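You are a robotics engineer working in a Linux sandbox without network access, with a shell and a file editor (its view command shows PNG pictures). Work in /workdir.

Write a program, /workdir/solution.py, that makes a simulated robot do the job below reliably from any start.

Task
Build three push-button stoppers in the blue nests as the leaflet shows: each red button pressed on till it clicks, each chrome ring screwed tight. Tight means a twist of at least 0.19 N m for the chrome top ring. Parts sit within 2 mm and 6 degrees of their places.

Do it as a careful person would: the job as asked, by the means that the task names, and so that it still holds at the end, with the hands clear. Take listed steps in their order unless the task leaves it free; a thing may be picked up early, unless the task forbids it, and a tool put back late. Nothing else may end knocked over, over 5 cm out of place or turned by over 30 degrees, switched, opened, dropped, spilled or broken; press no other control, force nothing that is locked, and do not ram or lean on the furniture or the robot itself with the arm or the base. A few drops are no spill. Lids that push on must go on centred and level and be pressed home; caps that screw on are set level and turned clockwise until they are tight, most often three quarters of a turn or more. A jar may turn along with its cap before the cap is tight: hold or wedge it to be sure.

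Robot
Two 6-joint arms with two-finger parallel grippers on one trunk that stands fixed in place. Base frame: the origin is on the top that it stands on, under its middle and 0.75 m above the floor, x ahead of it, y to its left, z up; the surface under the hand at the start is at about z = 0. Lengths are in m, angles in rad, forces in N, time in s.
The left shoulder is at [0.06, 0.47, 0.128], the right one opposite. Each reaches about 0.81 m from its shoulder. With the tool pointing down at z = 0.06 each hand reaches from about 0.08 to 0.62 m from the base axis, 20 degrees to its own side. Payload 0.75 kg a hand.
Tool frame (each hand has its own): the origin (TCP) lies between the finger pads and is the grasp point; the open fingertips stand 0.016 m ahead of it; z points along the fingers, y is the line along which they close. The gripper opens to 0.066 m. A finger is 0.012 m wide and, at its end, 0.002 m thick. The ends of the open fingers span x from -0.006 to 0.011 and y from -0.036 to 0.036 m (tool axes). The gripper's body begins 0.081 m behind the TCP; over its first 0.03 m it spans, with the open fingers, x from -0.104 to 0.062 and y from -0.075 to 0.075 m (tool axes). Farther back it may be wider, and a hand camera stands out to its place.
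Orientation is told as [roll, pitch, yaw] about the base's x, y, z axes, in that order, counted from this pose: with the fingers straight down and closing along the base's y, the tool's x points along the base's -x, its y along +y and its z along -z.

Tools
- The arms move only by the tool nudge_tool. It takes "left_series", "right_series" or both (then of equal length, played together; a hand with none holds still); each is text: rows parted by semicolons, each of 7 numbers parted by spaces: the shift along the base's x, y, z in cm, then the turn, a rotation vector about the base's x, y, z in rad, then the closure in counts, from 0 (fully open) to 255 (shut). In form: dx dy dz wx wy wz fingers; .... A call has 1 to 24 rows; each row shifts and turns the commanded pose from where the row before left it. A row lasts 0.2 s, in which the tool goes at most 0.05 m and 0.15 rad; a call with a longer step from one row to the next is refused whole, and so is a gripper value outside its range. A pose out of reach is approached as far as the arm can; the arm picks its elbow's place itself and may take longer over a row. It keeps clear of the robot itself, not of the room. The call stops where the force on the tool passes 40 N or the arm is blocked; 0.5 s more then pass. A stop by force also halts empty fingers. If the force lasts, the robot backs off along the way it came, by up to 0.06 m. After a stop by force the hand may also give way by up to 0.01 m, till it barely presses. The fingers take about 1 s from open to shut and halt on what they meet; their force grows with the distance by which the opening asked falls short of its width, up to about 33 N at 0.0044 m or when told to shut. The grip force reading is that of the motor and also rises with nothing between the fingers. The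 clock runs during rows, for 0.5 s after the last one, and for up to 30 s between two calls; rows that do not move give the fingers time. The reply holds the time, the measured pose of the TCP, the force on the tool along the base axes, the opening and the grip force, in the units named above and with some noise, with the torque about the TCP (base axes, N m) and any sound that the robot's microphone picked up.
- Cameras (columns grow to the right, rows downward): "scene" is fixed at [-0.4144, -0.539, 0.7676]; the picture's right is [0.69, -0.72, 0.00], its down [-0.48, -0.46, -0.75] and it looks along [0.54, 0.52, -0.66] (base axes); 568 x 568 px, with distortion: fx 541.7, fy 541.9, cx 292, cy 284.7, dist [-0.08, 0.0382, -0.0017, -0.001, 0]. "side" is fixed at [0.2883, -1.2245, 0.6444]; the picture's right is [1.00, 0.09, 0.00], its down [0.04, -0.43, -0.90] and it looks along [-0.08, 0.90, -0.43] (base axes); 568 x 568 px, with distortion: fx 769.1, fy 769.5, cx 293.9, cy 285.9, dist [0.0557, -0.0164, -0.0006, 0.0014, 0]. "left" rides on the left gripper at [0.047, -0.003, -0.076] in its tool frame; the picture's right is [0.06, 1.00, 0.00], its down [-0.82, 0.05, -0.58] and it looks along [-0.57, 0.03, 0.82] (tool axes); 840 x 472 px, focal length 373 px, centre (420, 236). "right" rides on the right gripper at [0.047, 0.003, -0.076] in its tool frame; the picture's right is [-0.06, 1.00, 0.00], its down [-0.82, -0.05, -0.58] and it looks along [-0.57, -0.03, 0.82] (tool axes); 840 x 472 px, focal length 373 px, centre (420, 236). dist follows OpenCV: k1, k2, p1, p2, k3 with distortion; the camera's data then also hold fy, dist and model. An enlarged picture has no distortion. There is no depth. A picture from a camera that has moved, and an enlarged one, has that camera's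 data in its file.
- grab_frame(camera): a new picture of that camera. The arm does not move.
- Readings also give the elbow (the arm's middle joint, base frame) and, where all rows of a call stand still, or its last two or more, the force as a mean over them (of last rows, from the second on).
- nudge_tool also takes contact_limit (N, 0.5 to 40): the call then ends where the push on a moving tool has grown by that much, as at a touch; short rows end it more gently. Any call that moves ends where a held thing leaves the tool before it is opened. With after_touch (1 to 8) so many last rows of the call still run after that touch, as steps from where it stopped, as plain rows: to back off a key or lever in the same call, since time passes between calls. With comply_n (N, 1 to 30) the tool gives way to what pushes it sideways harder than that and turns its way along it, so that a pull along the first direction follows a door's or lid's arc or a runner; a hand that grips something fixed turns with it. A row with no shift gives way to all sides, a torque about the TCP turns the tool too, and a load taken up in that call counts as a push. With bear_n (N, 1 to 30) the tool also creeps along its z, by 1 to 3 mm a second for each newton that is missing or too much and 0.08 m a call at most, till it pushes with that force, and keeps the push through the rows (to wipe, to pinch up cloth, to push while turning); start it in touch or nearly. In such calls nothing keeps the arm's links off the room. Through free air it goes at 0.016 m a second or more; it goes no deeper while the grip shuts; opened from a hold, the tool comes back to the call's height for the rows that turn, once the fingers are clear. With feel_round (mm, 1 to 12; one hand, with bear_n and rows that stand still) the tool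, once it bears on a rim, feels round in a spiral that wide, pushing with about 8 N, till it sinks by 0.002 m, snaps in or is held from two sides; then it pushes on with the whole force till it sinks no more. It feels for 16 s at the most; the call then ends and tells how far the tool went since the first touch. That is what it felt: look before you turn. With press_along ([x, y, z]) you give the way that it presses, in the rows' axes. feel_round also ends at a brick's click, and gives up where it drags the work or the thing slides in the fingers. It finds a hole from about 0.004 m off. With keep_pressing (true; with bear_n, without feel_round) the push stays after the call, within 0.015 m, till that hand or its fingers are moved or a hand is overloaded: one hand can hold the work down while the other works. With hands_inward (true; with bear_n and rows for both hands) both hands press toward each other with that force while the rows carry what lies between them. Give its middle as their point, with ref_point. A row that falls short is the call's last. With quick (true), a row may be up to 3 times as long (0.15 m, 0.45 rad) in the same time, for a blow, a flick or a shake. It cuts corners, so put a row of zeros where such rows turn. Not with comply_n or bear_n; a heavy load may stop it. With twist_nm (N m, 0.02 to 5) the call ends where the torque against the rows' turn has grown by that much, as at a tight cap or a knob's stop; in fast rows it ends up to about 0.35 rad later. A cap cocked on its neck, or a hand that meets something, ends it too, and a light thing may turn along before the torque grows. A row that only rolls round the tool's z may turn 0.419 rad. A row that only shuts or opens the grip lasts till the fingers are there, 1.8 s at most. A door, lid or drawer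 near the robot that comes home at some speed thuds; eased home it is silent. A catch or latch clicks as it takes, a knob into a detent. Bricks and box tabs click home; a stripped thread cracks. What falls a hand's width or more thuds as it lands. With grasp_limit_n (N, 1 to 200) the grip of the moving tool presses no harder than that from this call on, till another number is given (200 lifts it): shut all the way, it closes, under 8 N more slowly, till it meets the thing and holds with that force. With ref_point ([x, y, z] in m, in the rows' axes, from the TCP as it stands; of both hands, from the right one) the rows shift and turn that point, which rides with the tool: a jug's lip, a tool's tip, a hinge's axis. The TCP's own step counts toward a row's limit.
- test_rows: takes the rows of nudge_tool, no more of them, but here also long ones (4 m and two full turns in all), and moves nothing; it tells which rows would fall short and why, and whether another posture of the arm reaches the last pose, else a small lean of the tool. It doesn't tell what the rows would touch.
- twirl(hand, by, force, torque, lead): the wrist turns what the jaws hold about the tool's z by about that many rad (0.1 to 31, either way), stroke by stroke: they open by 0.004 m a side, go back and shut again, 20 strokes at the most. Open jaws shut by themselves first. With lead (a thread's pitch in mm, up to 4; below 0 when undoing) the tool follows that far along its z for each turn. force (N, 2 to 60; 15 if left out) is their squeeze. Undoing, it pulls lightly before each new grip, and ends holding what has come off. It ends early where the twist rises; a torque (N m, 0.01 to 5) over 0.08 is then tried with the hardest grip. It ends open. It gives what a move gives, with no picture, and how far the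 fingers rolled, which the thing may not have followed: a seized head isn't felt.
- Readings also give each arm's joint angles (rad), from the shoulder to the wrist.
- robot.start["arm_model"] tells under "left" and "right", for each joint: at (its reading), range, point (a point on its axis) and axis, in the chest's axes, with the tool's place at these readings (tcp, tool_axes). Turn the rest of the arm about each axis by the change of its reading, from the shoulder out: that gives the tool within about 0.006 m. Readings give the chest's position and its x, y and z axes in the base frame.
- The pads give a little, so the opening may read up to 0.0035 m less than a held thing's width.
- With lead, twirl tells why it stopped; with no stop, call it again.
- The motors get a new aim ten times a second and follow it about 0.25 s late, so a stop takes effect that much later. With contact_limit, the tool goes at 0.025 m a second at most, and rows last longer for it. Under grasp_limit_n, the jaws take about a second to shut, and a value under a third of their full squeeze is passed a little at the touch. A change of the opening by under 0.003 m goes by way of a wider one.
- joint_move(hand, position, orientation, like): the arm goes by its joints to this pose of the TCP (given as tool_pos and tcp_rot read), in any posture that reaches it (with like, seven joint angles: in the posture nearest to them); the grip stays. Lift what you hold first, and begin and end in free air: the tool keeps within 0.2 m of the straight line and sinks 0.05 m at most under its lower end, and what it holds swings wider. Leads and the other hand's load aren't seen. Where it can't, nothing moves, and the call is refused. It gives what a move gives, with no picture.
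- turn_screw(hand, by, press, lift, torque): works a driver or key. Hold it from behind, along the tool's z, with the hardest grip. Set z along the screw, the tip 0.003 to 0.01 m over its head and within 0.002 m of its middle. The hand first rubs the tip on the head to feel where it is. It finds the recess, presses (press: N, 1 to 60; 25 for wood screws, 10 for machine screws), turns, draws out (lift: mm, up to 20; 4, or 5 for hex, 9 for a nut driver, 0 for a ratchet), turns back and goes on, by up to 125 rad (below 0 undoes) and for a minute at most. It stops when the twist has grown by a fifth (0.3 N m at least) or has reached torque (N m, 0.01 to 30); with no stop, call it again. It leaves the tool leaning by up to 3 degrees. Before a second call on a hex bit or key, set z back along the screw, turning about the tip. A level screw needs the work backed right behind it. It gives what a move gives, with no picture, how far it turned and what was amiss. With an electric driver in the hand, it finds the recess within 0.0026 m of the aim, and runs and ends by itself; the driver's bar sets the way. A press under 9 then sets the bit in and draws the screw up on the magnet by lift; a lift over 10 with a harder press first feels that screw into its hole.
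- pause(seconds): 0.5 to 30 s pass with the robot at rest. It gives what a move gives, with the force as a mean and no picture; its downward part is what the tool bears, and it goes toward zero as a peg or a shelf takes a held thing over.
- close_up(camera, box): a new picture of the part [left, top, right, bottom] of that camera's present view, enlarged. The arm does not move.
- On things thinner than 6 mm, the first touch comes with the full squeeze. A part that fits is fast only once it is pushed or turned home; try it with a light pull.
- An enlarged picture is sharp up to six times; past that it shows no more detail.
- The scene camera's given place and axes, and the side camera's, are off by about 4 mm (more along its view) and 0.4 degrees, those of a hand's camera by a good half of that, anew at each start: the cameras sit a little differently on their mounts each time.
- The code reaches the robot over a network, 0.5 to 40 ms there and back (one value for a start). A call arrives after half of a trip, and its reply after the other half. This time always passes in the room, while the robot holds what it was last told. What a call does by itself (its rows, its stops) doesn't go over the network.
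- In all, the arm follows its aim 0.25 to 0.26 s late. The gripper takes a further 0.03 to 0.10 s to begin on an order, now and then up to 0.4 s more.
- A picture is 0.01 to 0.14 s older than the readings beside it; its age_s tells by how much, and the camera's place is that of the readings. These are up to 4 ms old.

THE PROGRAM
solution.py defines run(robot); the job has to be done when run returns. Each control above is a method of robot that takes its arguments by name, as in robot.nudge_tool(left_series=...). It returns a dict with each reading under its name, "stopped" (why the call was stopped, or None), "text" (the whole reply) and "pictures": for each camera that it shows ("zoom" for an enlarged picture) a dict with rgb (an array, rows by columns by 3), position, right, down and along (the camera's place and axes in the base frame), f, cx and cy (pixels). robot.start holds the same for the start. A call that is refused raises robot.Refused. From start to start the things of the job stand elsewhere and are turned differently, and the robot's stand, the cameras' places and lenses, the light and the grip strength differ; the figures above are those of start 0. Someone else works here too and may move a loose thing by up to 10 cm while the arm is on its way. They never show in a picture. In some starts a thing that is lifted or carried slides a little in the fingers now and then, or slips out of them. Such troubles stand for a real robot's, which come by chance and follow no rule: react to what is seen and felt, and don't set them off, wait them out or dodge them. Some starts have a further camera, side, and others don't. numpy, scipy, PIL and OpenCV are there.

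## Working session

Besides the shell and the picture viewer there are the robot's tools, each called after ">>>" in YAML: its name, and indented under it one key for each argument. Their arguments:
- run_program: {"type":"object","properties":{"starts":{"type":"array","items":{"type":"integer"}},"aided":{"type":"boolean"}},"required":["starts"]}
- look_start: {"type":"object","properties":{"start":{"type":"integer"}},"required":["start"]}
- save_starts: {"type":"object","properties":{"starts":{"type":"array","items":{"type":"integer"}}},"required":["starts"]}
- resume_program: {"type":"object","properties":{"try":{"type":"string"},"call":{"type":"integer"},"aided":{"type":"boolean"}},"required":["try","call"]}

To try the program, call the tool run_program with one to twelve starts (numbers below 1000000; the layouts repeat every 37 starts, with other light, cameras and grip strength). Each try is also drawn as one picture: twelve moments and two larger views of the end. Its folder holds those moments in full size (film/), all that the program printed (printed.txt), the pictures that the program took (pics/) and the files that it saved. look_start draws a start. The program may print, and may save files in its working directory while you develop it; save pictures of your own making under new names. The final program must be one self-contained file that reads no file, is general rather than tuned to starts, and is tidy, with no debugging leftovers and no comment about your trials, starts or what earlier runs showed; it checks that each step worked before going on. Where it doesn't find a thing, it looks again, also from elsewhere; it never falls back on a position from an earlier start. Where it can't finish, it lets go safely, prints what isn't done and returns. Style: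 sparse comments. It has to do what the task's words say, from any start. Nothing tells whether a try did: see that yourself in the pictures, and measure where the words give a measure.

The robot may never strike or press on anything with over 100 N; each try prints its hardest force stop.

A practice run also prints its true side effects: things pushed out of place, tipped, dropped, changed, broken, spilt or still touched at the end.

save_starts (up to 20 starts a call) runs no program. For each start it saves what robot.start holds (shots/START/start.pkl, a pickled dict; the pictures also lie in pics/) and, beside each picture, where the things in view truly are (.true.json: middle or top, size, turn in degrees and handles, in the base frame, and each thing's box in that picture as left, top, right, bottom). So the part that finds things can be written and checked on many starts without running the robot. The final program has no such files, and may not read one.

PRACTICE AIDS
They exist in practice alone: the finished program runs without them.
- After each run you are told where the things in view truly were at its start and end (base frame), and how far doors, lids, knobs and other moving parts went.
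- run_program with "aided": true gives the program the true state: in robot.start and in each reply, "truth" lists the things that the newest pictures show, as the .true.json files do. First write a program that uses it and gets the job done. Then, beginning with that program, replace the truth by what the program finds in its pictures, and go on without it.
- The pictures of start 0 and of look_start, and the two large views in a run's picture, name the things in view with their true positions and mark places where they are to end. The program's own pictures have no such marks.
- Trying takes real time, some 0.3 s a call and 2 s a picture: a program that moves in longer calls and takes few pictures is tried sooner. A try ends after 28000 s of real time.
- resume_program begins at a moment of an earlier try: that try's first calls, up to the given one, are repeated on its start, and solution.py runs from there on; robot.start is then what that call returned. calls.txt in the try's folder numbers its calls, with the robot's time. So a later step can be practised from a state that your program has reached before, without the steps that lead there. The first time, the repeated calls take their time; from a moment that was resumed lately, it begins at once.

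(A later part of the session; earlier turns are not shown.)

```bash
cd /workdir; cat src/m7_plan.py src/m8_job.py
```

```text
# ---------------------------------------------------------------- choosing grasps

YAWS = np.radians(np.arange(0, 360, 15))
CARRY_HEIGHT = .088


def standing(pose):
    return abs(pose[2, 2]) > .9


def yaws_across(pose):
    """Tool headings at which the fingers close across a part's axis."""
    return YAWS if standing(pose) else heading(pose[:, 2]) + np.array([0, np.pi])


def lowest_tip(tool):
    return carry(tool, FINGERTIPS)[:, 2].min()


def lowest_point(kind, pose):
    return carry(pose, np.vstack([*kind.pieces, [0, 0, 0]]))[:, 2].min()


def gape(kind):
    return min(kind.width + .03, FULL_OPENING)


def grasp_pose(part, yaw, lean):
    kind = part.kind
    height = kind.height / 2 if kind is SPRING and not standing(part.pose) else kind.grip
    pose = tool_pose(carry(part.pose, [0, 0, height]), yaw, lean) @ shift(*-PAD)
    floor = lowest_point(kind, part.pose)
    return pose if floor > .025 else raised(pose, max(floor + .001 - lowest_tip(pose), 0))


def hover_pose(grasp):
    """Back along the fingers, so that the part stays in the middle of the picture."""
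    return grasp @ shift(z=-min((.115 - grasp[2, 3]) / -grasp[2, 2], .12))


def carry_pose(tool, kind, held):
    return raised(tool, CARRY_HEIGHT - min(lowest_tip(tool), lowest_point(kind, tool @ held)))


def held_upright(kind, held):
    """Gaskets and springs are the same either way up."""
    flip = kind in (GASKET, SPRING) and held[2, 2] > 0
    return held @ shift(z=kind.height) @ turn(y=np.pi) if flip else held


def put_pose(kind, held, target, yaw):
    """The tool pose that holds a part at the target; the lug of a standing body settles the heading."""
    tilt = np.arctan2(target[:2, 2] @ [np.cos(yaw), np.sin(yaw)], target[2, 2])
    pose = tool_pose([0, 0, 0], yaw, np.arctan2(-held[0, 2], -held[2, 2]) - tilt)
    if kind is BODY and standing(target):
        pose = turn(z=heading(target[:, 0]) - heading((pose @ held)[:, 0])) @ pose
    return shift(*target[:3, 3] - carry(pose, held[:3, 3])) @ pose


def stop_short(kind, put, rim):
    return raised(put, max(rim + .002 - lowest_tip(put), 0))


@dataclass
class Way:
    cost: float = np.inf
    arm: Arm = None
    yaw: float = 0
    lean: float = 0
    put_yaw: float = 0
    target: np.ndarray = None


class Planner:
    def __init__(self, station):
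        self.station = station

    def strain(self, arm, low, high, opening, posts):
        """How awkward it is to work at a pose and to come to it from above."""
        q, above = arm.solve(low), [arm.solve(pose) for pose in high]
        if q is None or any(joints is None for joints in above):
            return np.inf
        gap = self.station.clearance(arm, q, opening, posts)
        if gap < .001 or any(self.station.clearance(arm, joints, opening, posts) < .006 for joints in above):
            return np.inf
        stretch = min(joints[2] for joints in [q, *above])
        return (4 * ramp(stretch, 1.2, .5) + 3 * ramp(gap, .012, 0) + ramp(gap, .03, 0) + 2 * ramp(q[2], 2.5, 2.95)
                + 2 * ramp(abs(q[5]), 2.4, 2.9) + .15 * abs(q[5]) + 2 * ramp(q[4], .5, .1) + 3 * np.arccos(min(-low[2, 2], 1)))

    def grasps(self, part):
        kind, posts, found = part.kind, self.station.posts(part.middle), []
        leans = (0, .25, -.25, .5, -.5) if part.pose[2, 2] > .9 else (0, .3, -.3, .65, -.65, .8, -.8, .9, -.9)
        for arm in self.station.arms:
            for lean in leans:
                for yaw in yaws_across(part.pose):
                    askew = abs(np.sin(yaw - heading(part.pose[:, 0]))) if kind is BODY and standing(part.pose) else 0
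                    if askew < .72:
                        grasp = grasp_pose(part, yaw, lean)
                        held = held_upright(kind, inverse(grasp) @ part.pose)
                        cost = askew + self.strain(arm, grasp, [hover_pose(grasp), carry_pose(grasp, kind, held)], gape(kind), posts)
                        cost += sum(4 for way in part.tried if way.arm is arm and abs(wrapped(way.yaw - yaw)) < .6)
                        if cost < np.inf:
                            found.append((Way(cost, arm, yaw, lean), held))
        return sorted(found, key=lambda option: option[0].cost)

    def put(self, arm, kind, held, target, rim):
        """Cost and heading of the easiest way to set a held part down."""
        posts, best = self.station.posts(target[:3, 3]), (np.inf, 0)
        for yaw in [0] if kind is BODY and standing(target) else yaws_across(target):
            pose = put_pose(kind, held, target, yaw)
            if pose[2, 2] < -.55:
                pose = stop_short(kind, pose, rim)
                best = min(best, (self.strain(arm, pose, [carry_pose(pose, kind, held)], kind.width + .01, posts), yaw))
        return best

    def direct(self, kind, grasps, target, rim):
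        best, puts = Way(), {}
        for way, held in grasps:
            if way.cost >= best.cost:
                break
            key = way.arm, *held[:3, 0 if kind is BODY else 2].round(2)
            if key not in puts:
                puts[key] = self.put(way.arm, kind, held, target, rim)
            cost, yaw = puts[key]
            if way.cost + cost < best.cost:
                best = Way(way.cost + cost, way.arm, way.yaw, way.lean, yaw, target)
        return best

    def free_spots(self, part, goal):
        """Bare places on the mat, a few for each arm, from which the goal is easy to serve."""
        station = self.station
        cells, spots = station.cells, []
        room = np.minimum(from_posts(cells * [1, 1, 0], station.posts(part.middle)).min(1), station.from_furniture(cells) - .04)
        bare = [max(station.floor(cell + .04 * np.array([x, y, 0])) for x in (-1, 0, 1) for y in (-1, 0, 1)) == 0 for cell in cells]
        cells, room = cells[bare & (room > .05) & (cells[:, 0] > .1)], room[bare & (room > .05) & (cells[:, 0] > .1)]
        reach = [np.linalg.norm(cells[:, :2] - point[:2], axis=1) for point in SHOULDER.values()]
        for bother in (np.maximum(*reach), abs(reach[0] - .38), abs(reach[1] - .38)):
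            score = bother + .2 * np.linalg.norm(cells - goal[:3, 3], axis=1) - np.minimum(room, .09)
            for _ in range(2):
                spots.append(cells[score.argmin()] * [1, 1, 0])
                score[np.linalg.norm(cells - spots[-1], axis=1) < .08] += 1
        return spots

    def route(self, part, goal, stopovers=1):
        """The first leg of the easiest way to the goal, with the cost of the whole."""
        kind, grasps = part.kind, self.grasps(part)
        best = self.direct(kind, grasps, goal, kind.rim)
        if best.cost < 7 or not stopovers:
            return best
        for spot in self.free_spots(part, goal):
            target = shift(*spot) @ turn(z=np.pi)
            first = self.direct(kind, grasps, target, -.001)
            if first.cost + 1 < best.cost:
                part.pose, pose, part.tried, tried = target, part.pose, [], part.tried
                first.cost += self.route(part, goal, stopovers - 1).cost + 1
                part.pose, part.tried = pose, tried
                best = min(best, first, key=lambda way: way.cost)
        return best


# ---------------------------------------------------------------- handling one part

class Handling:
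    """Takes a part with one hand and keeps track of how it sits between the fingers."""

    def __init__(self, station, part, way):
        self.station, self.part, self.way = station, part, way
        self.arm, self.kind, self.held = way.arm, part.kind, None

    @property
    def foot(self):
        return self.held[:3, 3]

    def holding(self):
        return self.held is not None and self.arm.closure == 255 and self.arm.width > .003

    def descend(self, pose, point, stride=.005):
        """Steers down in short steps and tells how far short it ended; where it is held up, it eases off."""
        arm, end = self.arm, carry(pose, point)[2]
        start = carry(arm.pose, point)[2]
        for aim in np.linspace(start, end, int(abs(start - end) / stride) + 2)[1:]:
            if arm.steer(raised(pose, aim - end), point)['stopped']:
                raise Failed(f'the {arm.name} hand was stopped')
            short = carry(arm.pose, point)[2] - aim
            if short > .0024:
                arm.send([np.r_[0, 0, short, 0, 0, 0]])
                break
        return carry(arm.pose, point)[2] - end

    def line_up(self, pose, point, within):
        """Steers till the point is over its place, sinking the last bit as it does so."""
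        for height in (.006, .003, .0015, .0005, 0, 0, 0):
            self.arm.steer(raised(pose, height), point)
            if height < .002 and distance(carry(self.arm.pose, point), carry(pose, point)) < within:
                return

    def sight(self):
        part, before = self.part, self.part.middle
        if part not in self.station.observe(self.arm.look()):
            return False
        if distance(part.middle, before) > .012 or part.kind is not self.kind:
            raise Failed(f'a {self.kind.name} has moved')
        return True

    def pick(self):
        station, part, way, arm, kind = self.station, self.part, self.way, self.arm, self.kind
        station.call_in(arm)
        arm.set_opening(gape(kind))
        part.tried.append(way)
        station.travel(arm, hover_pose(grasp_pose(part, way.yaw, way.lean)))
        if not self.sight():
            station.doubt(part)
            raise Failed(f'a {kind.name} is not where it was')
        grasp = grasp_pose(part, way.yaw, way.lean)
        if not arm.can_reach(grasp) or station.clearance(arm, arm.solve(grasp), gape(kind), station.posts(part.middle)) < -.002:
            raise Failed(f'a {kind.name} cannot be taken that way')
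        back = (part.top + .006 - lowest_tip(grasp)) / -grasp[2, 2]
        arm.move(grasp @ shift(z=-back - .004))
        self.sight()
        grasp = grasp_pose(part, way.yaw, way.lean)
        arm.steer(grasp @ shift(z=-back), PAD)
        if back > .025:
            arm.steer(grasp @ shift(z=-back / 2), PAD)
        arm.steer(grasp @ shift(z=-.005), PAD)
        if self.descend(grasp, PAD) > .003:
            raise Failed(f'the fingers met something beside a {kind.name}')
        arm.grip(0)
        if abs(arm.width + .001 - kind.width) > .0035:
            raise Failed(f'a {kind.name} was not gripped well')
        self.held = held_upright(kind, inverse(arm.pose) @ part.pose)
        self.held[1, 3] -= carry(self.held, [0, 0, kind.height / 2])[1]
        station.loose.remove(part)
        self.check_hold()
        start = arm.pose
        for height in (.004, .010):
            arm.steer(raised(start, height), PAD)
        arm.move(carry_pose(start, kind, self.held), .012)
        self.check_hold()

    def check_hold(self):
        """Measures where the part now sits, and tells whether it has slid."""
        if not self.holding():
            raise Failed(f'a {self.kind.name} slipped out of the fingers')
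        view, before = self.arm.look(), self.held
        near = locate_held(view, self.kind, before, .001, any_ground=True)
        far = locate_held(view, self.kind, before, .004)
        fit = far if far.edges > 1.2 * near.edges + 4 else near
        if fit.support > .4:
            self.held = inverse(view.tool) @ fit.pose
        return np.linalg.norm(self.foot - before[:3, 3]) > .001

    def let_go(self):
        arm = self.arm
        arm.grip(self.kind.width + .008)
        self.held = None
        arm.move(raised(arm.pose, max(.08 - lowest_tip(arm.pose), .01)), .007, rest=0)
        arm.set_opening(FULL_OPENING)
        arm.move(hover_pose(arm.pose))

    def aim(self, target):
        return put_pose(self.kind, self.held, target, self.way.put_yaw)

    def bring(self, target, height):
        """Carries the part over the target and lines it up with its foot at the given height."""
        self.station.travel(self.arm, carry_pose(self.aim(target), self.kind, self.held))
        self.check_hold()
        for _ in range(3):
            self.line_up(raised(self.aim(target), height - target[2, 3]), self.foot, .0007)
            if not self.check_hold():
                break

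    def set_down(self, target):
        self.bring(target, target[2, 3] + .012)
        self.descend(stop_short(self.kind, raised(self.aim(target), -.001), -.001), self.foot)
        self.part.pose, self.part.tried = target, []
        self.station.loose.append(self.part)
        self.let_go()

    def insert(self, target):
        kind = self.kind
        for _ in range(4):
            self.bring(target, kind.entry + .003)
            put = stop_short(kind, raised(self.aim(target), -.002), kind.rim)
            self.arm.sounds = ''
            short = self.descend(put, self.foot)
            if short < .005 and (kind is not BUTTON or self.press(put)):
                return self.let_go()
            self.arm.move(carry_pose(self.arm.pose, kind, self.held), .006)
            self.check_hold()
        raise Failed(f'a {kind.name} does not go in')

    def press(self, put):
        arm, pushed = self.arm, 0
        while 'snap' not in arm.sounds and pushed < .014:
            arm.send([np.r_[0, 0, -.002, 0, 0, 0], np.zeros(6)])
            pushed += .002
        if pushed:
            arm.send([np.r_[0, 0, pushed, 0, 0, 0]])
        return 'snap' in arm.sounds


# ---------------------------------------------------------------- the job

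class Job:
    def __init__(self, robot):
        self.station = Station(robot)
        self.planner = Planner(self.station)
        self.fitted = [0, 0, 0]
        self.stems = np.zeros((3, 3))

    def seat(self, kind, index):
        guide = .5 if kind in (BODY, RING) else 1
        return shift(*self.stems[index] * guide) @ self.station.nest(index) @ shift(z=kind.seat) @ turn(z=np.pi)

    def inspect(self, view, kind, index):
        nest = self.station.nest(index)
        if kind in (VALVE, GASKET, BODY, SPRING):
            stem = fit_outline(view, stem_outline, nest, [.002, .002, .0002, 1e-5, 1e-5, 1e-5], (8, 4, 2, 2))
            if stem.support > .7 and distance(stem.pose[:, 3], nest[:, 3]) < .003:
                self.stems[index, :2] = (stem.pose - nest)[:2, 3]
        return True

    def tighten(self, index):
        station, seat = self.station, self.seat(RING, index)
        options = []
        for arm in station.arms:
            for yaw in YAWS:
                pose = tool_pose(carry(seat, [0, 0, .018]), yaw)
                q = arm.solve(pose)
                if q is not None and -2.7 < q[5] < -2.3:
                    options.append((-q[2], arm, pose))
        _, arm, pose = min(options, key=lambda option: option[0])
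        station.call_in(arm)
        for stroke in range(3):
            arm.set_opening(FULL_OPENING)
            station.travel(arm, raised(pose, .04))
            arm.look()
            for height in (.028, .022, .016, .01, .005, 0):
                arm.steer(raised(pose, height), np.zeros(3))
            arm.grip(0)
            note('stroke', z=arm.pose[2, 3], twist=arm.twist)
            arm.send([np.r_[0, 0, -.003, 0, 0, 0]])
            tight = False
            while arm.q[5] < 2.5 and not tight:
                axis = forward(arm.name, arm.q)[:3, 2]
                reply = arm.send([np.r_[0, 0, 0, axis * .14], np.zeros(6)])
                note('roll', q=arm.q[5], z=arm.pose[2, 3], twist=arm.twist, f=reply[arm.name + '_contact_force'], w=arm.width)
                tight = abs(arm.twist) > .25
            print(f'stroke {stroke} {arm.q[5]:.2f} {arm.pose[2, 3] * 1e3:.1f} {arm.twist:.2f}', arm.sounds)
            arm.send([np.r_[0, 0, .003, -axis * .05]])
            arm.grip(FULL_OPENING)
            arm.move(raised(arm.pose, .04), .007)
            if tight:
                break
        arm.look()

    def choose(self, kind, nests):
        station = self.station
        sure = lambda: [part for part in station.stock(kind) if part.quality > .5]
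        if not station.stock(kind) or not sure():
            station.unseen[:] = True
            station.survey(sure)
        parts = sorted(station.stock(kind), key=lambda part: -part.quality)[:len(nests)]
        if not parts:
            return None
        return min(parts, key=lambda part: part.middle[1])

    def fit(self, part, index):
        kind, goal = part.kind, self.seat(part.kind, index)
        way = self.planner.route(part, goal)
        if way.arm is None:
            self.station.loose.remove(part)
            raise Failed(f'a {kind.name} is out of reach')
        handling = Handling(self.station, part, way)
        try:
            handling.pick()
            if way.target is not goal:
                return handling.set_down(way.target)
            handling.insert(goal)
        except Failed:
            self.recover(handling)
            raise
        if self.inspect(way.arm.look(), kind, index):
            if kind is RING:
                self.tighten(index)
            self.fitted[index] += 1

    def recover(self, handling):
        arm = handling.arm
        if handling.holding():
            arm.move(carry_pose(arm.pose, handling.kind, handling.held), .008)
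            targets = [shift(*spot) @ turn(z=np.pi) for spot in self.planner.free_spots(handling.part, arm.pose)]
            puts = [self.planner.put(arm, handling.kind, handling.held, target, -.001) for target in targets]
            best = np.argmin([cost for cost, _ in puts])
            handling.way.put_yaw = puts[best][1]
            handling.set_down(targets[best])
        else:
            arm.grip(max(gape(handling.kind), arm.width))
            if arm.pose[2, 3] < .1:
                arm.move(hover_pose(arm.pose), .008)
            arm.grip(FULL_OPENING)
            self.station.observe(arm.look())

    def build(self):
        station = self.station
        station.calibrate()
        station.survey(lambda: all(sum(part.quality > .5 for part in station.stock(kind)) >= 3 for kind in KINDS))
        for level, kind in enumerate(KINDS):
            for _ in range(12):
                nests = [index for index in range(3) if self.fitted[index] == level]
                part = self.choose(kind, nests) if nests else None
                if part is None:
                    break
                try:
                    self.fit(part, nests[0])
                except Failed as trouble:
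                    print(trouble)

    def finish(self):
        for arm in self.station.arms:
            arm.grip(FULL_OPENING)
            self.station.park(arm)
        for index, count in enumerate(self.fitted):
            if count < len(KINDS):
                print(f'Not done: stopper {index + 1} lacks its', ', '.join(kind.name for kind in KINDS[count:]))


def run(robot):
    job = Job(robot)
    try:
        job.build()
    except (Failed, robot.Refused) as trouble:
        print(f'Giving up: {trouble}')
    job.finish()
```

```bash
cd /workdir; cat src/dev_log.py src/dev_state.py src/t_tight.py; cat dev/off.py
```

```text
# ---- dev harness
import pickle, traceback, builtins, time
LOG = []
SPY = []
class Spy:
    def __init__(s, r):
        s.r = r; s.start = r.start; s.Refused = r.Refused; s.rec('start', {}, r.start); s.n = 0; s.t = 0; SPY.append(s)
    def rec(s, name, kw, r):
        d = {k: v for k, v in r.items() if k not in ('pictures', 'text')}
        if name != 'grab_frame' and name != 'start': d.pop('truth', None)
        LOG.append((name, kw, d)); s.t = r.get('time_s', getattr(s, 't', 0))
    def __getattr__(s, name):
        def call(**kw):
            r = getattr(s.r, name)(**kw); s.rec(name, kw, r); s.n += 1; return r
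        return call
def note(tag, **kw): LOG.append(('note', tag, kw))
def print(*a, **k):
    note('print', text=' '.join(map(str, a))); builtins.print(f'[{SPY[0].n}]', *a, **k)
_look = Arm.look
def look(self):
    v = _look(self); v.n = self.robot.n; note('view', n=v.n, h=self.name, q=v.q, w=v.opening, offset=self.offset.copy(), mount=self.mount.copy()); return v
Arm.look = look
_calibrate = Station.calibrate
def calibrate(self):
    _calibrate(self); note('cal', jig=self.jig, arms={a.name: (a.offset, a.mount, a.base) for a in self.arms}, leaflet=self.leaflet, wb={a.name: a.white_balance for a in self.arms})
Station.calibrate = calibrate
def traced(cls, name, before=None, after=None):
    f = getattr(cls, name)
    def g(self, *a, **k):
        b = before(self, *a, **k) if before else None
        if b is not None: note(name, **b)
        r = f(self, *a, **k)
        if after: note(name + '>', **after(self, r, *a, **k))
        return r
    setattr(cls, name, g)
def state(job): return dict(fitted=list(job.fitted), stems=job.stems.copy(), loose=[(p.kind.name, p.pose, p.quality) for p in job.station.loose],
                            arms={a.name: (a.slack.copy(), a.closure) for a in job.station.arms})
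traced(Job, 'fit', lambda j, part, index: dict(kind=part.kind.name, at=part.middle, index=index, quality=part.quality, state=state(j)))
traced(Job, 'tighten', lambda j, index: dict(index=index, state=state(j)))
traced(Job, 'inspect', None, lambda j, r, view, kind, index: dict(kind=kind.name, index=index, ok=r, stem=j.stems[index].copy()))
traced(Job, 'recover', lambda j, h: dict(kind=h.kind.name))
traced(Station, 'survey', lambda s, *a, **k: {}, lambda s, r, *a, **k: dict(ok=r))
traced(Handling, 'pick', lambda h: dict(kind=h.kind.name, arm=h.arm.name, yaw=h.way.yaw, lean=h.way.lean, put_yaw=h.way.put_yaw, cost=h.way.cost, target=h.way.target[:3, 3]))
traced(Handling, 'sight', None, lambda h, r: dict(ok=r, pose=h.part.pose, kind=h.kind.name))
_check = Handling.check_hold
def check_hold(h):
    before = h.held; r = _check(h); note('hold', kind=h.kind.name, before=before, held=h.held, slid=r, d=step_between(before, h.held)); return r
Handling.check_hold = check_hold
traced(Handling, 'descend', None, lambda h, r, pose, point, *a, **k: dict(short=r, z=carry(h.arm.pose, point)[2], miss=carry(h.arm.pose, point) - carry(pose, point)))
traced(Handling, 'line_up', None, lambda h, r, pose, point, *a, **k: dict(miss=carry(h.arm.pose, point) - carry(pose, point), tilt=step_between(pose, h.arm.pose)[3:]))
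traced(Handling, 'press', None, lambda h, r, *a: dict(ok=r, z=carry(h.arm.pose, h.foot)[2]))
traced(Handling, 'let_go', lambda h: dict(kind=h.kind.name))
_run = run
def run(robot):
    try: _run(Spy(robot))
    except Exception: builtins.print(traceback.format_exc()[-700:])
    finally: pickle.dump(LOG, open('log.pkl', 'wb')); builtins.print('end', SPY[0].n, SPY[0].t)


SAVED = {'state': {'fitted': [6, 5, 2], 'stems': ('A', [[-0.00046396348858707137, -0.0007038623517429676, 0.0], [0.0006377127894864887, 0.00027053696491071214, 0.0], [-0.0007818241148980776, 0.0002003143084588488, 0.0]]), 'loose': [['ring', ('A', [[1.0, -2.0381239656406302e-10, 1.925277736261174e-09, 0.09670147129299868], [2.0381239378022007e-10, 1.0, -1.2182866874625613e-09, -0.029518916409211286], [-1.9252777369020767e-09, 1.218286687342297e-09, 1.0, 4.4517017612652575e-05], [0.0, 0.0, 0.0, 1.0]]), 0.4587117797237331], ['spring', ('A', [[1.0, -1.3287224880784339e-10, 1.8567064127294851e-09, 0.24055220198423283], [1.32872247190539e-10, 1.0, 3.368869828927082e-09, -0.26252886784519824], [-1.8567064130931298e-09, -3.3688698287277516e-09, 1.0, 0.00034065703593031337], [0.0, 0.0, 0.0, 1.0]]), 0.9652477502822876], ['gasket', ('A', [[1.0, 1.0886879384237573e-11, -1.8083183449061944e-09, 0.37636291393297], [-1.0886877104355684e-11, 1.0, 2.2744269170030613e-09, 0.209348538528873], [1.808318344901594e-09, -2.274426916942979e-09, 1.0, 0.006096686368862566], [0.0, 0.0, 0.0, 1.0]]), 0.6836939183148472], ['body', ('A', [[0.059713422437382306, 0.9982155614799915, -6.786897876187922e-10, 0.19530931713169478], [-0.9982155614799915, 0.059713422437382306, 2.5351844059108496e-10, 0.451138273095413], [2.9359294243149863e-10, 6.623402536811632e-10, 1.0, -0.0004911550871391071], [0.0, 0.0, 0.0, 1.0]]), 0.4378117000456337], ['button',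 ('A', [[1.0, -1.4309106686818572e-11, -1.2528227719550762e-10, 0.4418573872149901], [1.430910667167312e-11, 1.0, -3.584242264764743e-10, -0.20140235056091477], [1.252822771965437e-10, 3.584242264818333e-10, 1.0, 3.635152123630757e-05], [0.0, 0.0, 0.0, 1.0]]), 1.0], ['spring', ('A', [[1.0, 5.571572107656759e-12, -2.2845227242587496e-10, 0.3711890270134496], [-5.5715719350878676e-12, 1.0, -4.969044612372271e-10, -0.3583801777738438], [2.2845227243342366e-10, 4.969044612378293e-10, 1.0, -1.5379866581986314e-06], [0.0, 0.0, 0.0, 1.0]]), 0.39200131595134735], ['spring', ('A', [[1.0, -4.2462095724166546e-11, -4.683931663025224e-10, 0.37467325216283914], [4.246209571080594e-11, 1.0, -1.157406351810392e-11, 0.3825161739118537], [4.68393166305397e-10, 1.1574063502788124e-11, 1.0, 0.0059820628549437215], [0.0, 0.0, 0.0, 1.0]]), 0.4136104125242967], ['spring', ('A', [[1.0, 1.582234153680828e-11, -1.4480521751513236e-09, 0.36420686779282624], [-1.582234108008825e-11, 1.0, 9.423506885028431e-10, 0.2352397938743706], [1.4480521751172608e-09, -9.423506885341277e-10, 1.0, 0.005986482403631047], [0.0, 0.0, 0.0, 1.0]]), 0.5909950054925063], ['spring', ('A', [[1.0, -4.383920196299635e-12, -1.5535848894195756e-10, 0.3813199179499316], [4.383920200721078e-12, 1.0, -5.501104943170825e-11, 0.04328336288148715], [1.5535848894143455e-10, 5.501104943240303e-11, 1.0, -3.091332875316256e-05], [0.0, 0.0, 0.0, 1.0]]), 0.4761350539422804], ['spring', ('A', [[1.0, 4.523651082017628e-11, -1.5551921295373225e-10, 0.38675375469196754], [-4.5236510897137576e-11, 1.0, -8.136080684853273e-11, 0.15552623185364872], [1.5551921297323456e-10, 8.136080686227006e-11, 1.0, -7.344889143970514e-05], [0.0, 0.0, 0.0, 1.0]]), 0.4014255149023873], ['spring', ('A', [[1.0, 1.4417393393093135e-11, -7.338869415439502e-11, 0.337134934851509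], [-1.4417393447182511e-11, 1.0, -5.867354175545732e-10, 0.05225165265107596], [7.33886941524664e-11, 5.867354175535236e-10, 1.0, 0.007941414819451896], [0.0, 0.0, 0.0, 1.0]]), 0.4622923135757446], ['spring', ('A', [[1.0, 2.3848873366060436e-11, -4.077423678598152e-10, 0.36154470500483044], [-2.3848873282555006e-11, 1.0, -1.436707601037869e-10, 0.3104373607444833], [4.077423678522508e-10, 1.4367076011780614e-10, 1.0, 0.0059982068481841825], [0.0, 0.0, 0.0, 1.0]]), 0.5158394116621752], ['spring', ('A', [[1.0, 1.4182397631999791e-11, -1.3358489007669855e-10, 0.2949410415711071], [-1.4182398218832152e-11, 1.0, -1.5919027629630992e-10, -0.05597446395791785], [1.3358489002230522e-10, 1.5919027625196852e-10, 1.0, 0.007982734660177912], [0.0, 0.0, 0.0, 1.0]]), 0.4013332724571228], ['spring', ('A', [[1.0, 2.2832332648480884e-11, -2.1535499993749155e-11, 0.26815099244870105], [-2.2832332650664815e-11, 1.0, -2.0212322564927667e-10, 0.22538478955786062], [2.1535499993732104e-11, 2.0212322564954796e-10, 1.0, -3.486515278014093e-05], [0.0, 0.0, 0.0, 1.0]]), 0.5359501093626022], ['spring', ('A', [[1.0, 2.69908052713423e-11, -6.19148241817331e-10, 0.27645062085923205], [-2.6990805207158807e-11, 1.0, 4.116462577233018e-11, 0.0887202581345331], [6.19148241818965e-10, -4.116462577719231e-11, 1.0, 0.007950895216101159], [0.0, 0.0, 0.0, 1.0]]), 0.4315510146758136]], 'arms': {'left': [('A', [1.0, -1.0, 1.0, 0.9046375507431492, 1.0, 1.0]), 0], 'right': [('A', [-0.15059528700438563, -1.0, -1.0, -1.0, 1.0, 0.7385269276286764]), 0]}}, 'cal': {'jig': ('A', [[0.9999994403810412, 0.0010579402650883545, 0.0, 0.32199617112097595], [-0.0010579402650883545, 0.9999994403810412, 0.0, 0.019890860803927064], [0.0, 0.0, 1.0, 0.0], [0.0, 0.0, 0.0, 1.0]]), 'arms': {'left': [('A', [-0.0006450941247747425, 0.007539757553329123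, 0.000930396900416849, 0.016560055928996585, 0.023145054362089256, -0.05396467491808286]), ('A', [[0.061306369024849545, -0.8193192670671245, -0.5700504080601804, 0.04668586864489656], [0.9981167768565561, 0.05152822822790733, 0.03328275008427356, -0.0018046212979846317], [0.002104489122911402, -0.5710173204976201, 0.8209353146364512, -0.07375264249154789], [0.0, 0.0, 0.0, 1.0]]), ('A', [-0.00010514829804031475, -0.0016046532097158182, -0.00013789597707217704])], 'right': [('A', [-0.0010700425085530653, 0.009248140657213477, -0.007296198808426591, -0.010017160162409418, 0.033778595824950686, 0.06634532510609649]), ('A', [[-0.06018852933022875, -0.8161240745222735, -0.5747337087053689, 0.049426639470989533], [0.9981842536913749, -0.050567655055267016, -0.03272778551636522, 0.0038071367795790836], [-0.002353002264740297, -0.5756599753738098, 0.817685793036034, -0.07809300947306645], [0.0, 0.0, 0.0, 1.0]]), ('A', [0.00010492401422496135, 0.001597959934177146, -0.0008092549254885796])]}, 'leaflet': [-0.21999999999999967, 0.22000000000000033]}, 'arms': {'left': [('A', [[0.0603713492958412, -0.817120938494405, -0.5732963213367251, 0.046976656452652144], [0.9981757145905489, 0.049844817876008106, 0.034069589556590965, -0.0031601485590789236], [0.000736875733413696, -0.5743072923139053, 0.8186394755991329, -0.07597463073976793], [0.0, 0.0, 0.0, 1.0]]), ('A', [1.0, 0.9583333333333334, 1.0454545454545454])], 'right': [('A', [[-0.05957381356845292, -0.8171865106853774, -0.573286287548176, 0.04664794307873954], [0.9982238916212234, -0.048682409108590674, -0.03433781064605848, 0.002688359671169982], [0.00015143807966234613, -0.5743137032992008, 0.8186352956410237, -0.07500634167802808], [0.0, 0.0, 0.0, 1.0]]), ('A', [0.9583333333333334, 0.982905982905983, 1.0648148148148149])]}}
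def unplain(x):
    if isinstance(x,tuple): return np.array(x[1])
    if isinstance(x,dict): return {k:unplain(v) for k,v in x.items()}
    return [unplain(v) for v in x] if isinstance(x,list) else x
def restored(robot):
    d=unplain(SAVED); r=robot.pause(seconds=.5)
    pic=dict(rgb=np.ones((472,840,3)),right=[1,0,0],down=[0,1,0],along=[0,0,1],position=[0,0,0])
    robot.start=dict(r,pictures={h:pic for h in SHOULDER}); job=Job(robot); S=job.station
    S.jig,S.leaflet=d['cal']['jig'],d['cal']['leaflet']
    for a in S.arms:
        a.stated_mount,a.white_balance=d['arms'][a.name]; a.offset,a.mount,a.base=d['cal']['arms'][a.name]; a.slack,a.closure=d['state']['arms'][a.name]
    job.fitted,job.stems=d['state']['fitted'],d['state']['stems']
    S.loose=[Part([k for k in KINDS if k.name==n][0],p,q) for n,p,q in d['state']['loose']]
    note('cal',**d['cal'])
    return job

def take_ring(job, index, q5=-2.5, limit=200):
    station, seat = job.station, job.seat(RING, index)
    options = []
    for arm in station.arms:
        for yaw in YAWS:
            pose = tool_pose(carry(seat, [0, 0, .018]), yaw); q = arm.solve(pose)
            if q is not None and abs(q[5] - q5) < .15: options.append((-q[2], arm, pose))
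    _, arm, pose = min(options, key=lambda option: option[0])
    station.call_in(arm); arm.set_opening(FULL_OPENING)
    station.travel(arm, raised(pose, .03))
    for height in (.022, .014, .006, 0): arm.steer(raised(pose, height), np.zeros(3))
    arm.grip(0, grasp_limit_n=limit)
    return arm
def show(tag, arm, r):
    print(tag, f'q5 {arm.q[5]:.2f} tw {arm.twist:.2f} w {arm.width*1e3:.1f}', (arm.pose[:3, 3] * 1e3).round(1), r.get(arm.name + '_mean force', r[arm.name + '_contact_force']), r[arm.name + '_gripper_force'], (r['stopped'] or '')[:60], r.get('heard', ''), r['time_s'])
def run(robot):
    job = restored(robot)
    for stroke in range(2):
        arm = take_ring(job, 1)
        for k in range(4):
            axis = arm.command(arm.q, arm.slack)[:3, 2]
            r = arm.send([np.r_[0, 0, 0, axis * .32]] * 4 + [np.zeros(6)] * 3, bear_n=2, twist_nm=.15); show(f's{stroke}', arm, r)
            if r['stopped']: break
        if stroke == 0:
            arm.grip(FULL_OPENING); arm.move(raised(arm.pose, .03), .007)
    arm.look()
    arm.grip(FULL_OPENING); arm.move(raised(arm.pose, .03), .007); arm.look()
    arm = take_ring(job, 1)
    for k in range(16):
        axis = arm.command(arm.q, arm.slack)[:3, 2]
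        r = arm.send([np.r_[0, 0, 0, axis * .1]] + [np.zeros(6)] * 3); show('more', arm, r)
    arm.grip(FULL_OPENING); arm.move(raised(arm.pose, .03), .007); arm.look()
# offline helpers: load modules and stored pictures
import sys,pickle,glob,json,os
import numpy as np, cv2
np.set_printoptions(precision=1,suppress=True,linewidth=200)
for f in sorted(glob.glob('/workdir/src/m[0-9]*.py')): exec(compile(open(f).read(),f,'exec'))
def pic(f):
    p=json.load(open(f[:-4]+'.json')); p['rgb']=cv2.imread(f)[:,:,::-1].copy(); return p
class Fake:
    def __init__(s,run):
        s.log=pickle.load(open(run+'/log.pkl','rb')); s.start=dict(s.log[0][2]); s.run=run
        s.start['pictures']={h:pic(f'{run}/pics/000_{h}.png') for h in SHOULDER}
    def frames(s):
        fs=[f for f in sorted(glob.glob(s.run+'/pics/*.png')) if '/000_' not in f]
        ii=[i for i,l in enumerate(s.log) if l[0]=='grab_frame']
        return list(zip(fs,ii))
def mkview(arm,f,w=.066):
    p=pic(f); return View(arm,p,joints_for(arm.name,camera_pose(p)@inverse(arm.stated_mount)),w)
def draw(view,items,crop=None,k=1,g=.7):
    im=(255*(np.clip(view.image,0,255)/255)**g).astype(np.uint8)[:,:,::-1].copy()
    im=cv2.resize(im,None,fx=k,fy=k,interpolation=cv2.INTER_CUBIC)
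    for outline,pose,col in items:
        for P,n,a,b in outline(view,pose):
            for u in view.project(carry(pose,P))*k:
                if 0<=u[0]<im.shape[1] and 0<=u[1]<im.shape[0]: im[int(u[1]),int(u[0])]=col
    if crop is not None:
        l,t,r,b=[int(c*k) for c in crop]; im=cv2.copyMakeBorder(im,900,900,900,900,0)[t+900:b+900,l+900:r+900]
    return im
def sheet(ims,cols,f='/workdir/v/m.png'):
    h=max(i.shape[0] for i in ims); w=max(i.shape[1] for i in ims)
    W=np.zeros((h*((len(ims)+cols-1)//cols),w*cols,3),np.uint8)
    for i,im in enumerate(ims): W[h*(i//cols):h*(i//cols)+im.shape[0],w*(i%cols):w*(i%cols)+im.shape[1]]=im
    cv2.imwrite(f,W)
class Run:
    """replays views of a logged run"""
    def __init__(s,name):
        s.F=F=Fake('/workdir/runs/'+name); s.log=F.log; s.S=S=Station(F); s.name=name
        cal=[l[2] for l in s.log if l[:2]==('note','cal')]
        if cal:
            S.jig=cal[0]['jig']
            for a in S.arms:
                c=cal[0]['arms'][a.name]; a.offset,a.mount=c[:2]
                if len(c)>2: a.base=c[2]
        s.arms={a.name:a for a in S.arms}; s.truth={}
        if cal and 'leaflet' in cal[0]: S.leaflet=cal[0]['leaflet']
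        if cal and 'wb' in cal[0]:
            for a in S.arms: a.white_balance=cal[0]['wb'][a.name]
        if os.path.exists(F.run+'/recal.pkl') and not os.environ.get('RAW'):
            S.jig,c=pickle.load(open(F.run+'/recal.pkl','rb'))
            for a in S.arms: a.offset,a.mount,a.base,a.white_balance=c[a.name]
        s.views=[]
        for i,l in enumerate(s.log):
            if l[:2]==('note','view'):
                tags={}
                for m in s.log[i+1:]:
                    if m[0]!='note' or m[1]=='view': break
                    tags[m[1]]=m[2]
                s.views.append(dict(l[2],i=i,tags=tags))
            elif l[0]!='note':
                for o in l[2].get('truth') or []: s.truth.setdefault(tuple(o['centre']),o)
        fs=sorted([f for f in glob.glob(F.run+'/pics/*.png') if '/000_' not in f and f.endswith(('left.png','right.png'))],key=lambda f:int(os.path.basename(f).split('_')[0]))
        for d,f in zip(s.views,fs): d['f']=f; assert d['h'] in f
        if len(fs)!=len(s.views): print('views',len(s.views),'files',len(fs))
    def view(s,d):
        if isinstance(d,int): d=[v for v in s.views if v['n']==d][0]
        a=s.arms[d['h']]; v=View(a,pic(d['f']),d['q'],d['w']); v.n=d['n']; return v
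def kind_of(o): return [k for k in KINDS if o['name'].endswith(k.name) and (k is not RING or 'spring' not in o['name'])][0]
RUNS=['012_start41','012_start12','012_start51','012_start18']
def episodes(R):
    """groups views by grip: list of dict tag->view record"""
    out=[]
    for d in R.views:
        for t,x in d['tags'].items():
            if t=='gripped': out.append({'kind':[k for k in KINDS if k.name==x['kind']][0]})
            if out and t in('gripped','inhand','aside','over','entry','seated','after'): out[-1][t]=d; out[-1].update({k:v for k,v in x.items() if k in('held','index')})
    return out

def recal(R):
    S=R.S; end=[i for i,l in enumerate(R.log) if l[:2]==('note','cal')][0]; C=None; first=set()
    for a in S.arms: a.offset,a.mount,a.base=np.zeros(6),a.stated_mount,np.zeros(3)
    for d in R.views:
        if d['i']>end: break
        v=R.view(d)
        if d['h'] not in first:
            g=find_jig(v)
            if g is None: continue
            T=C or Calibration(S.arms,g)
            if T.add(v,g): C=T; first.add(d['h'])
        else: C.add(v,align_jig(v,C.jig))
    S.jig=C.jig; R.C=C; return C
def truth_at(R,d):
    for j in range(d['i'],-1,-1):
        if R.log[j][0]=='grab_frame': return R.log[j][2].get('truth') or []
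def parts_true(R,d):
    out=[]
    for o in truth_at(R,d):
        for k in KINDS:
            if o['name'].endswith(k.name) and not(k is RING and 'spring' in o['name']): out.append((k,np.array(o['centre']),o))
    return out
def crop_at(v,point,half=70,k=2,items=(),text='',g=.6):
    u=v.project(np.array(point)); im=draw(v,items,(int(u[0])-half,int(u[1])-half,int(u[0])+half,int(u[1])+half),k,g).copy()
    cv2.putText(im,text,(3,13),0,.45,(0,255,255)); return im
KIND={k.name:k for k in KINDS}
def gauge(R):
    "maps true base coordinates near the jig to the program's"
    J=R.S.jig; t=shift(np.round((J[0,3]-.225)/.05)*.05+.225,np.round((J[1,3]+.03)/.05)*.05-.03); return J@inverse(t)
def hold_episodes(R):
    "per direct pick: kind, sight views, hold views (up to the first descent at the nest)"
    out=[]; cur=None; V={d['i']:d for d in R.views}; last=None
    for i,l in enumerate(R.log):
        if i in V: last=V[i]
        if l[0]!='note': continue
        if l[1]=='pick': cur=dict(l[2],kind=KIND[l[2]['kind']],sights=[],holds=[],lined=False); out.append(cur)
        elif cur is None: continue
        elif l[1]=='sight>' and l[2]['ok']: cur['sights'].append(last)
        elif l[1]=='hold': cur['holds'].append(last)
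        elif l[1]=='line_up>': cur['lined']=True
        elif l[1]=='descend>' and cur['lined']: cur=None
    return [e for e in out if len(e['holds'])>=4 and e['target'][2]>.005]
def true_middle(R,d,kind,near):
    c=[(np.linalg.norm(c-near),c,o) for kk,c,o in parts_true(R,d) if kk is kind]
    if not c or min(x[0] for x in c)>.02: return None
    _,c,o=min(c,key=lambda x:x[0])
    if kind is BODY: a=np.radians(o['yaw']-90); c=c-.004*np.array([np.cos(a),np.sin(a),0])
    if kind is RING: c=c-[0,0,.0005]
    return carry(gauge(R),c)
```

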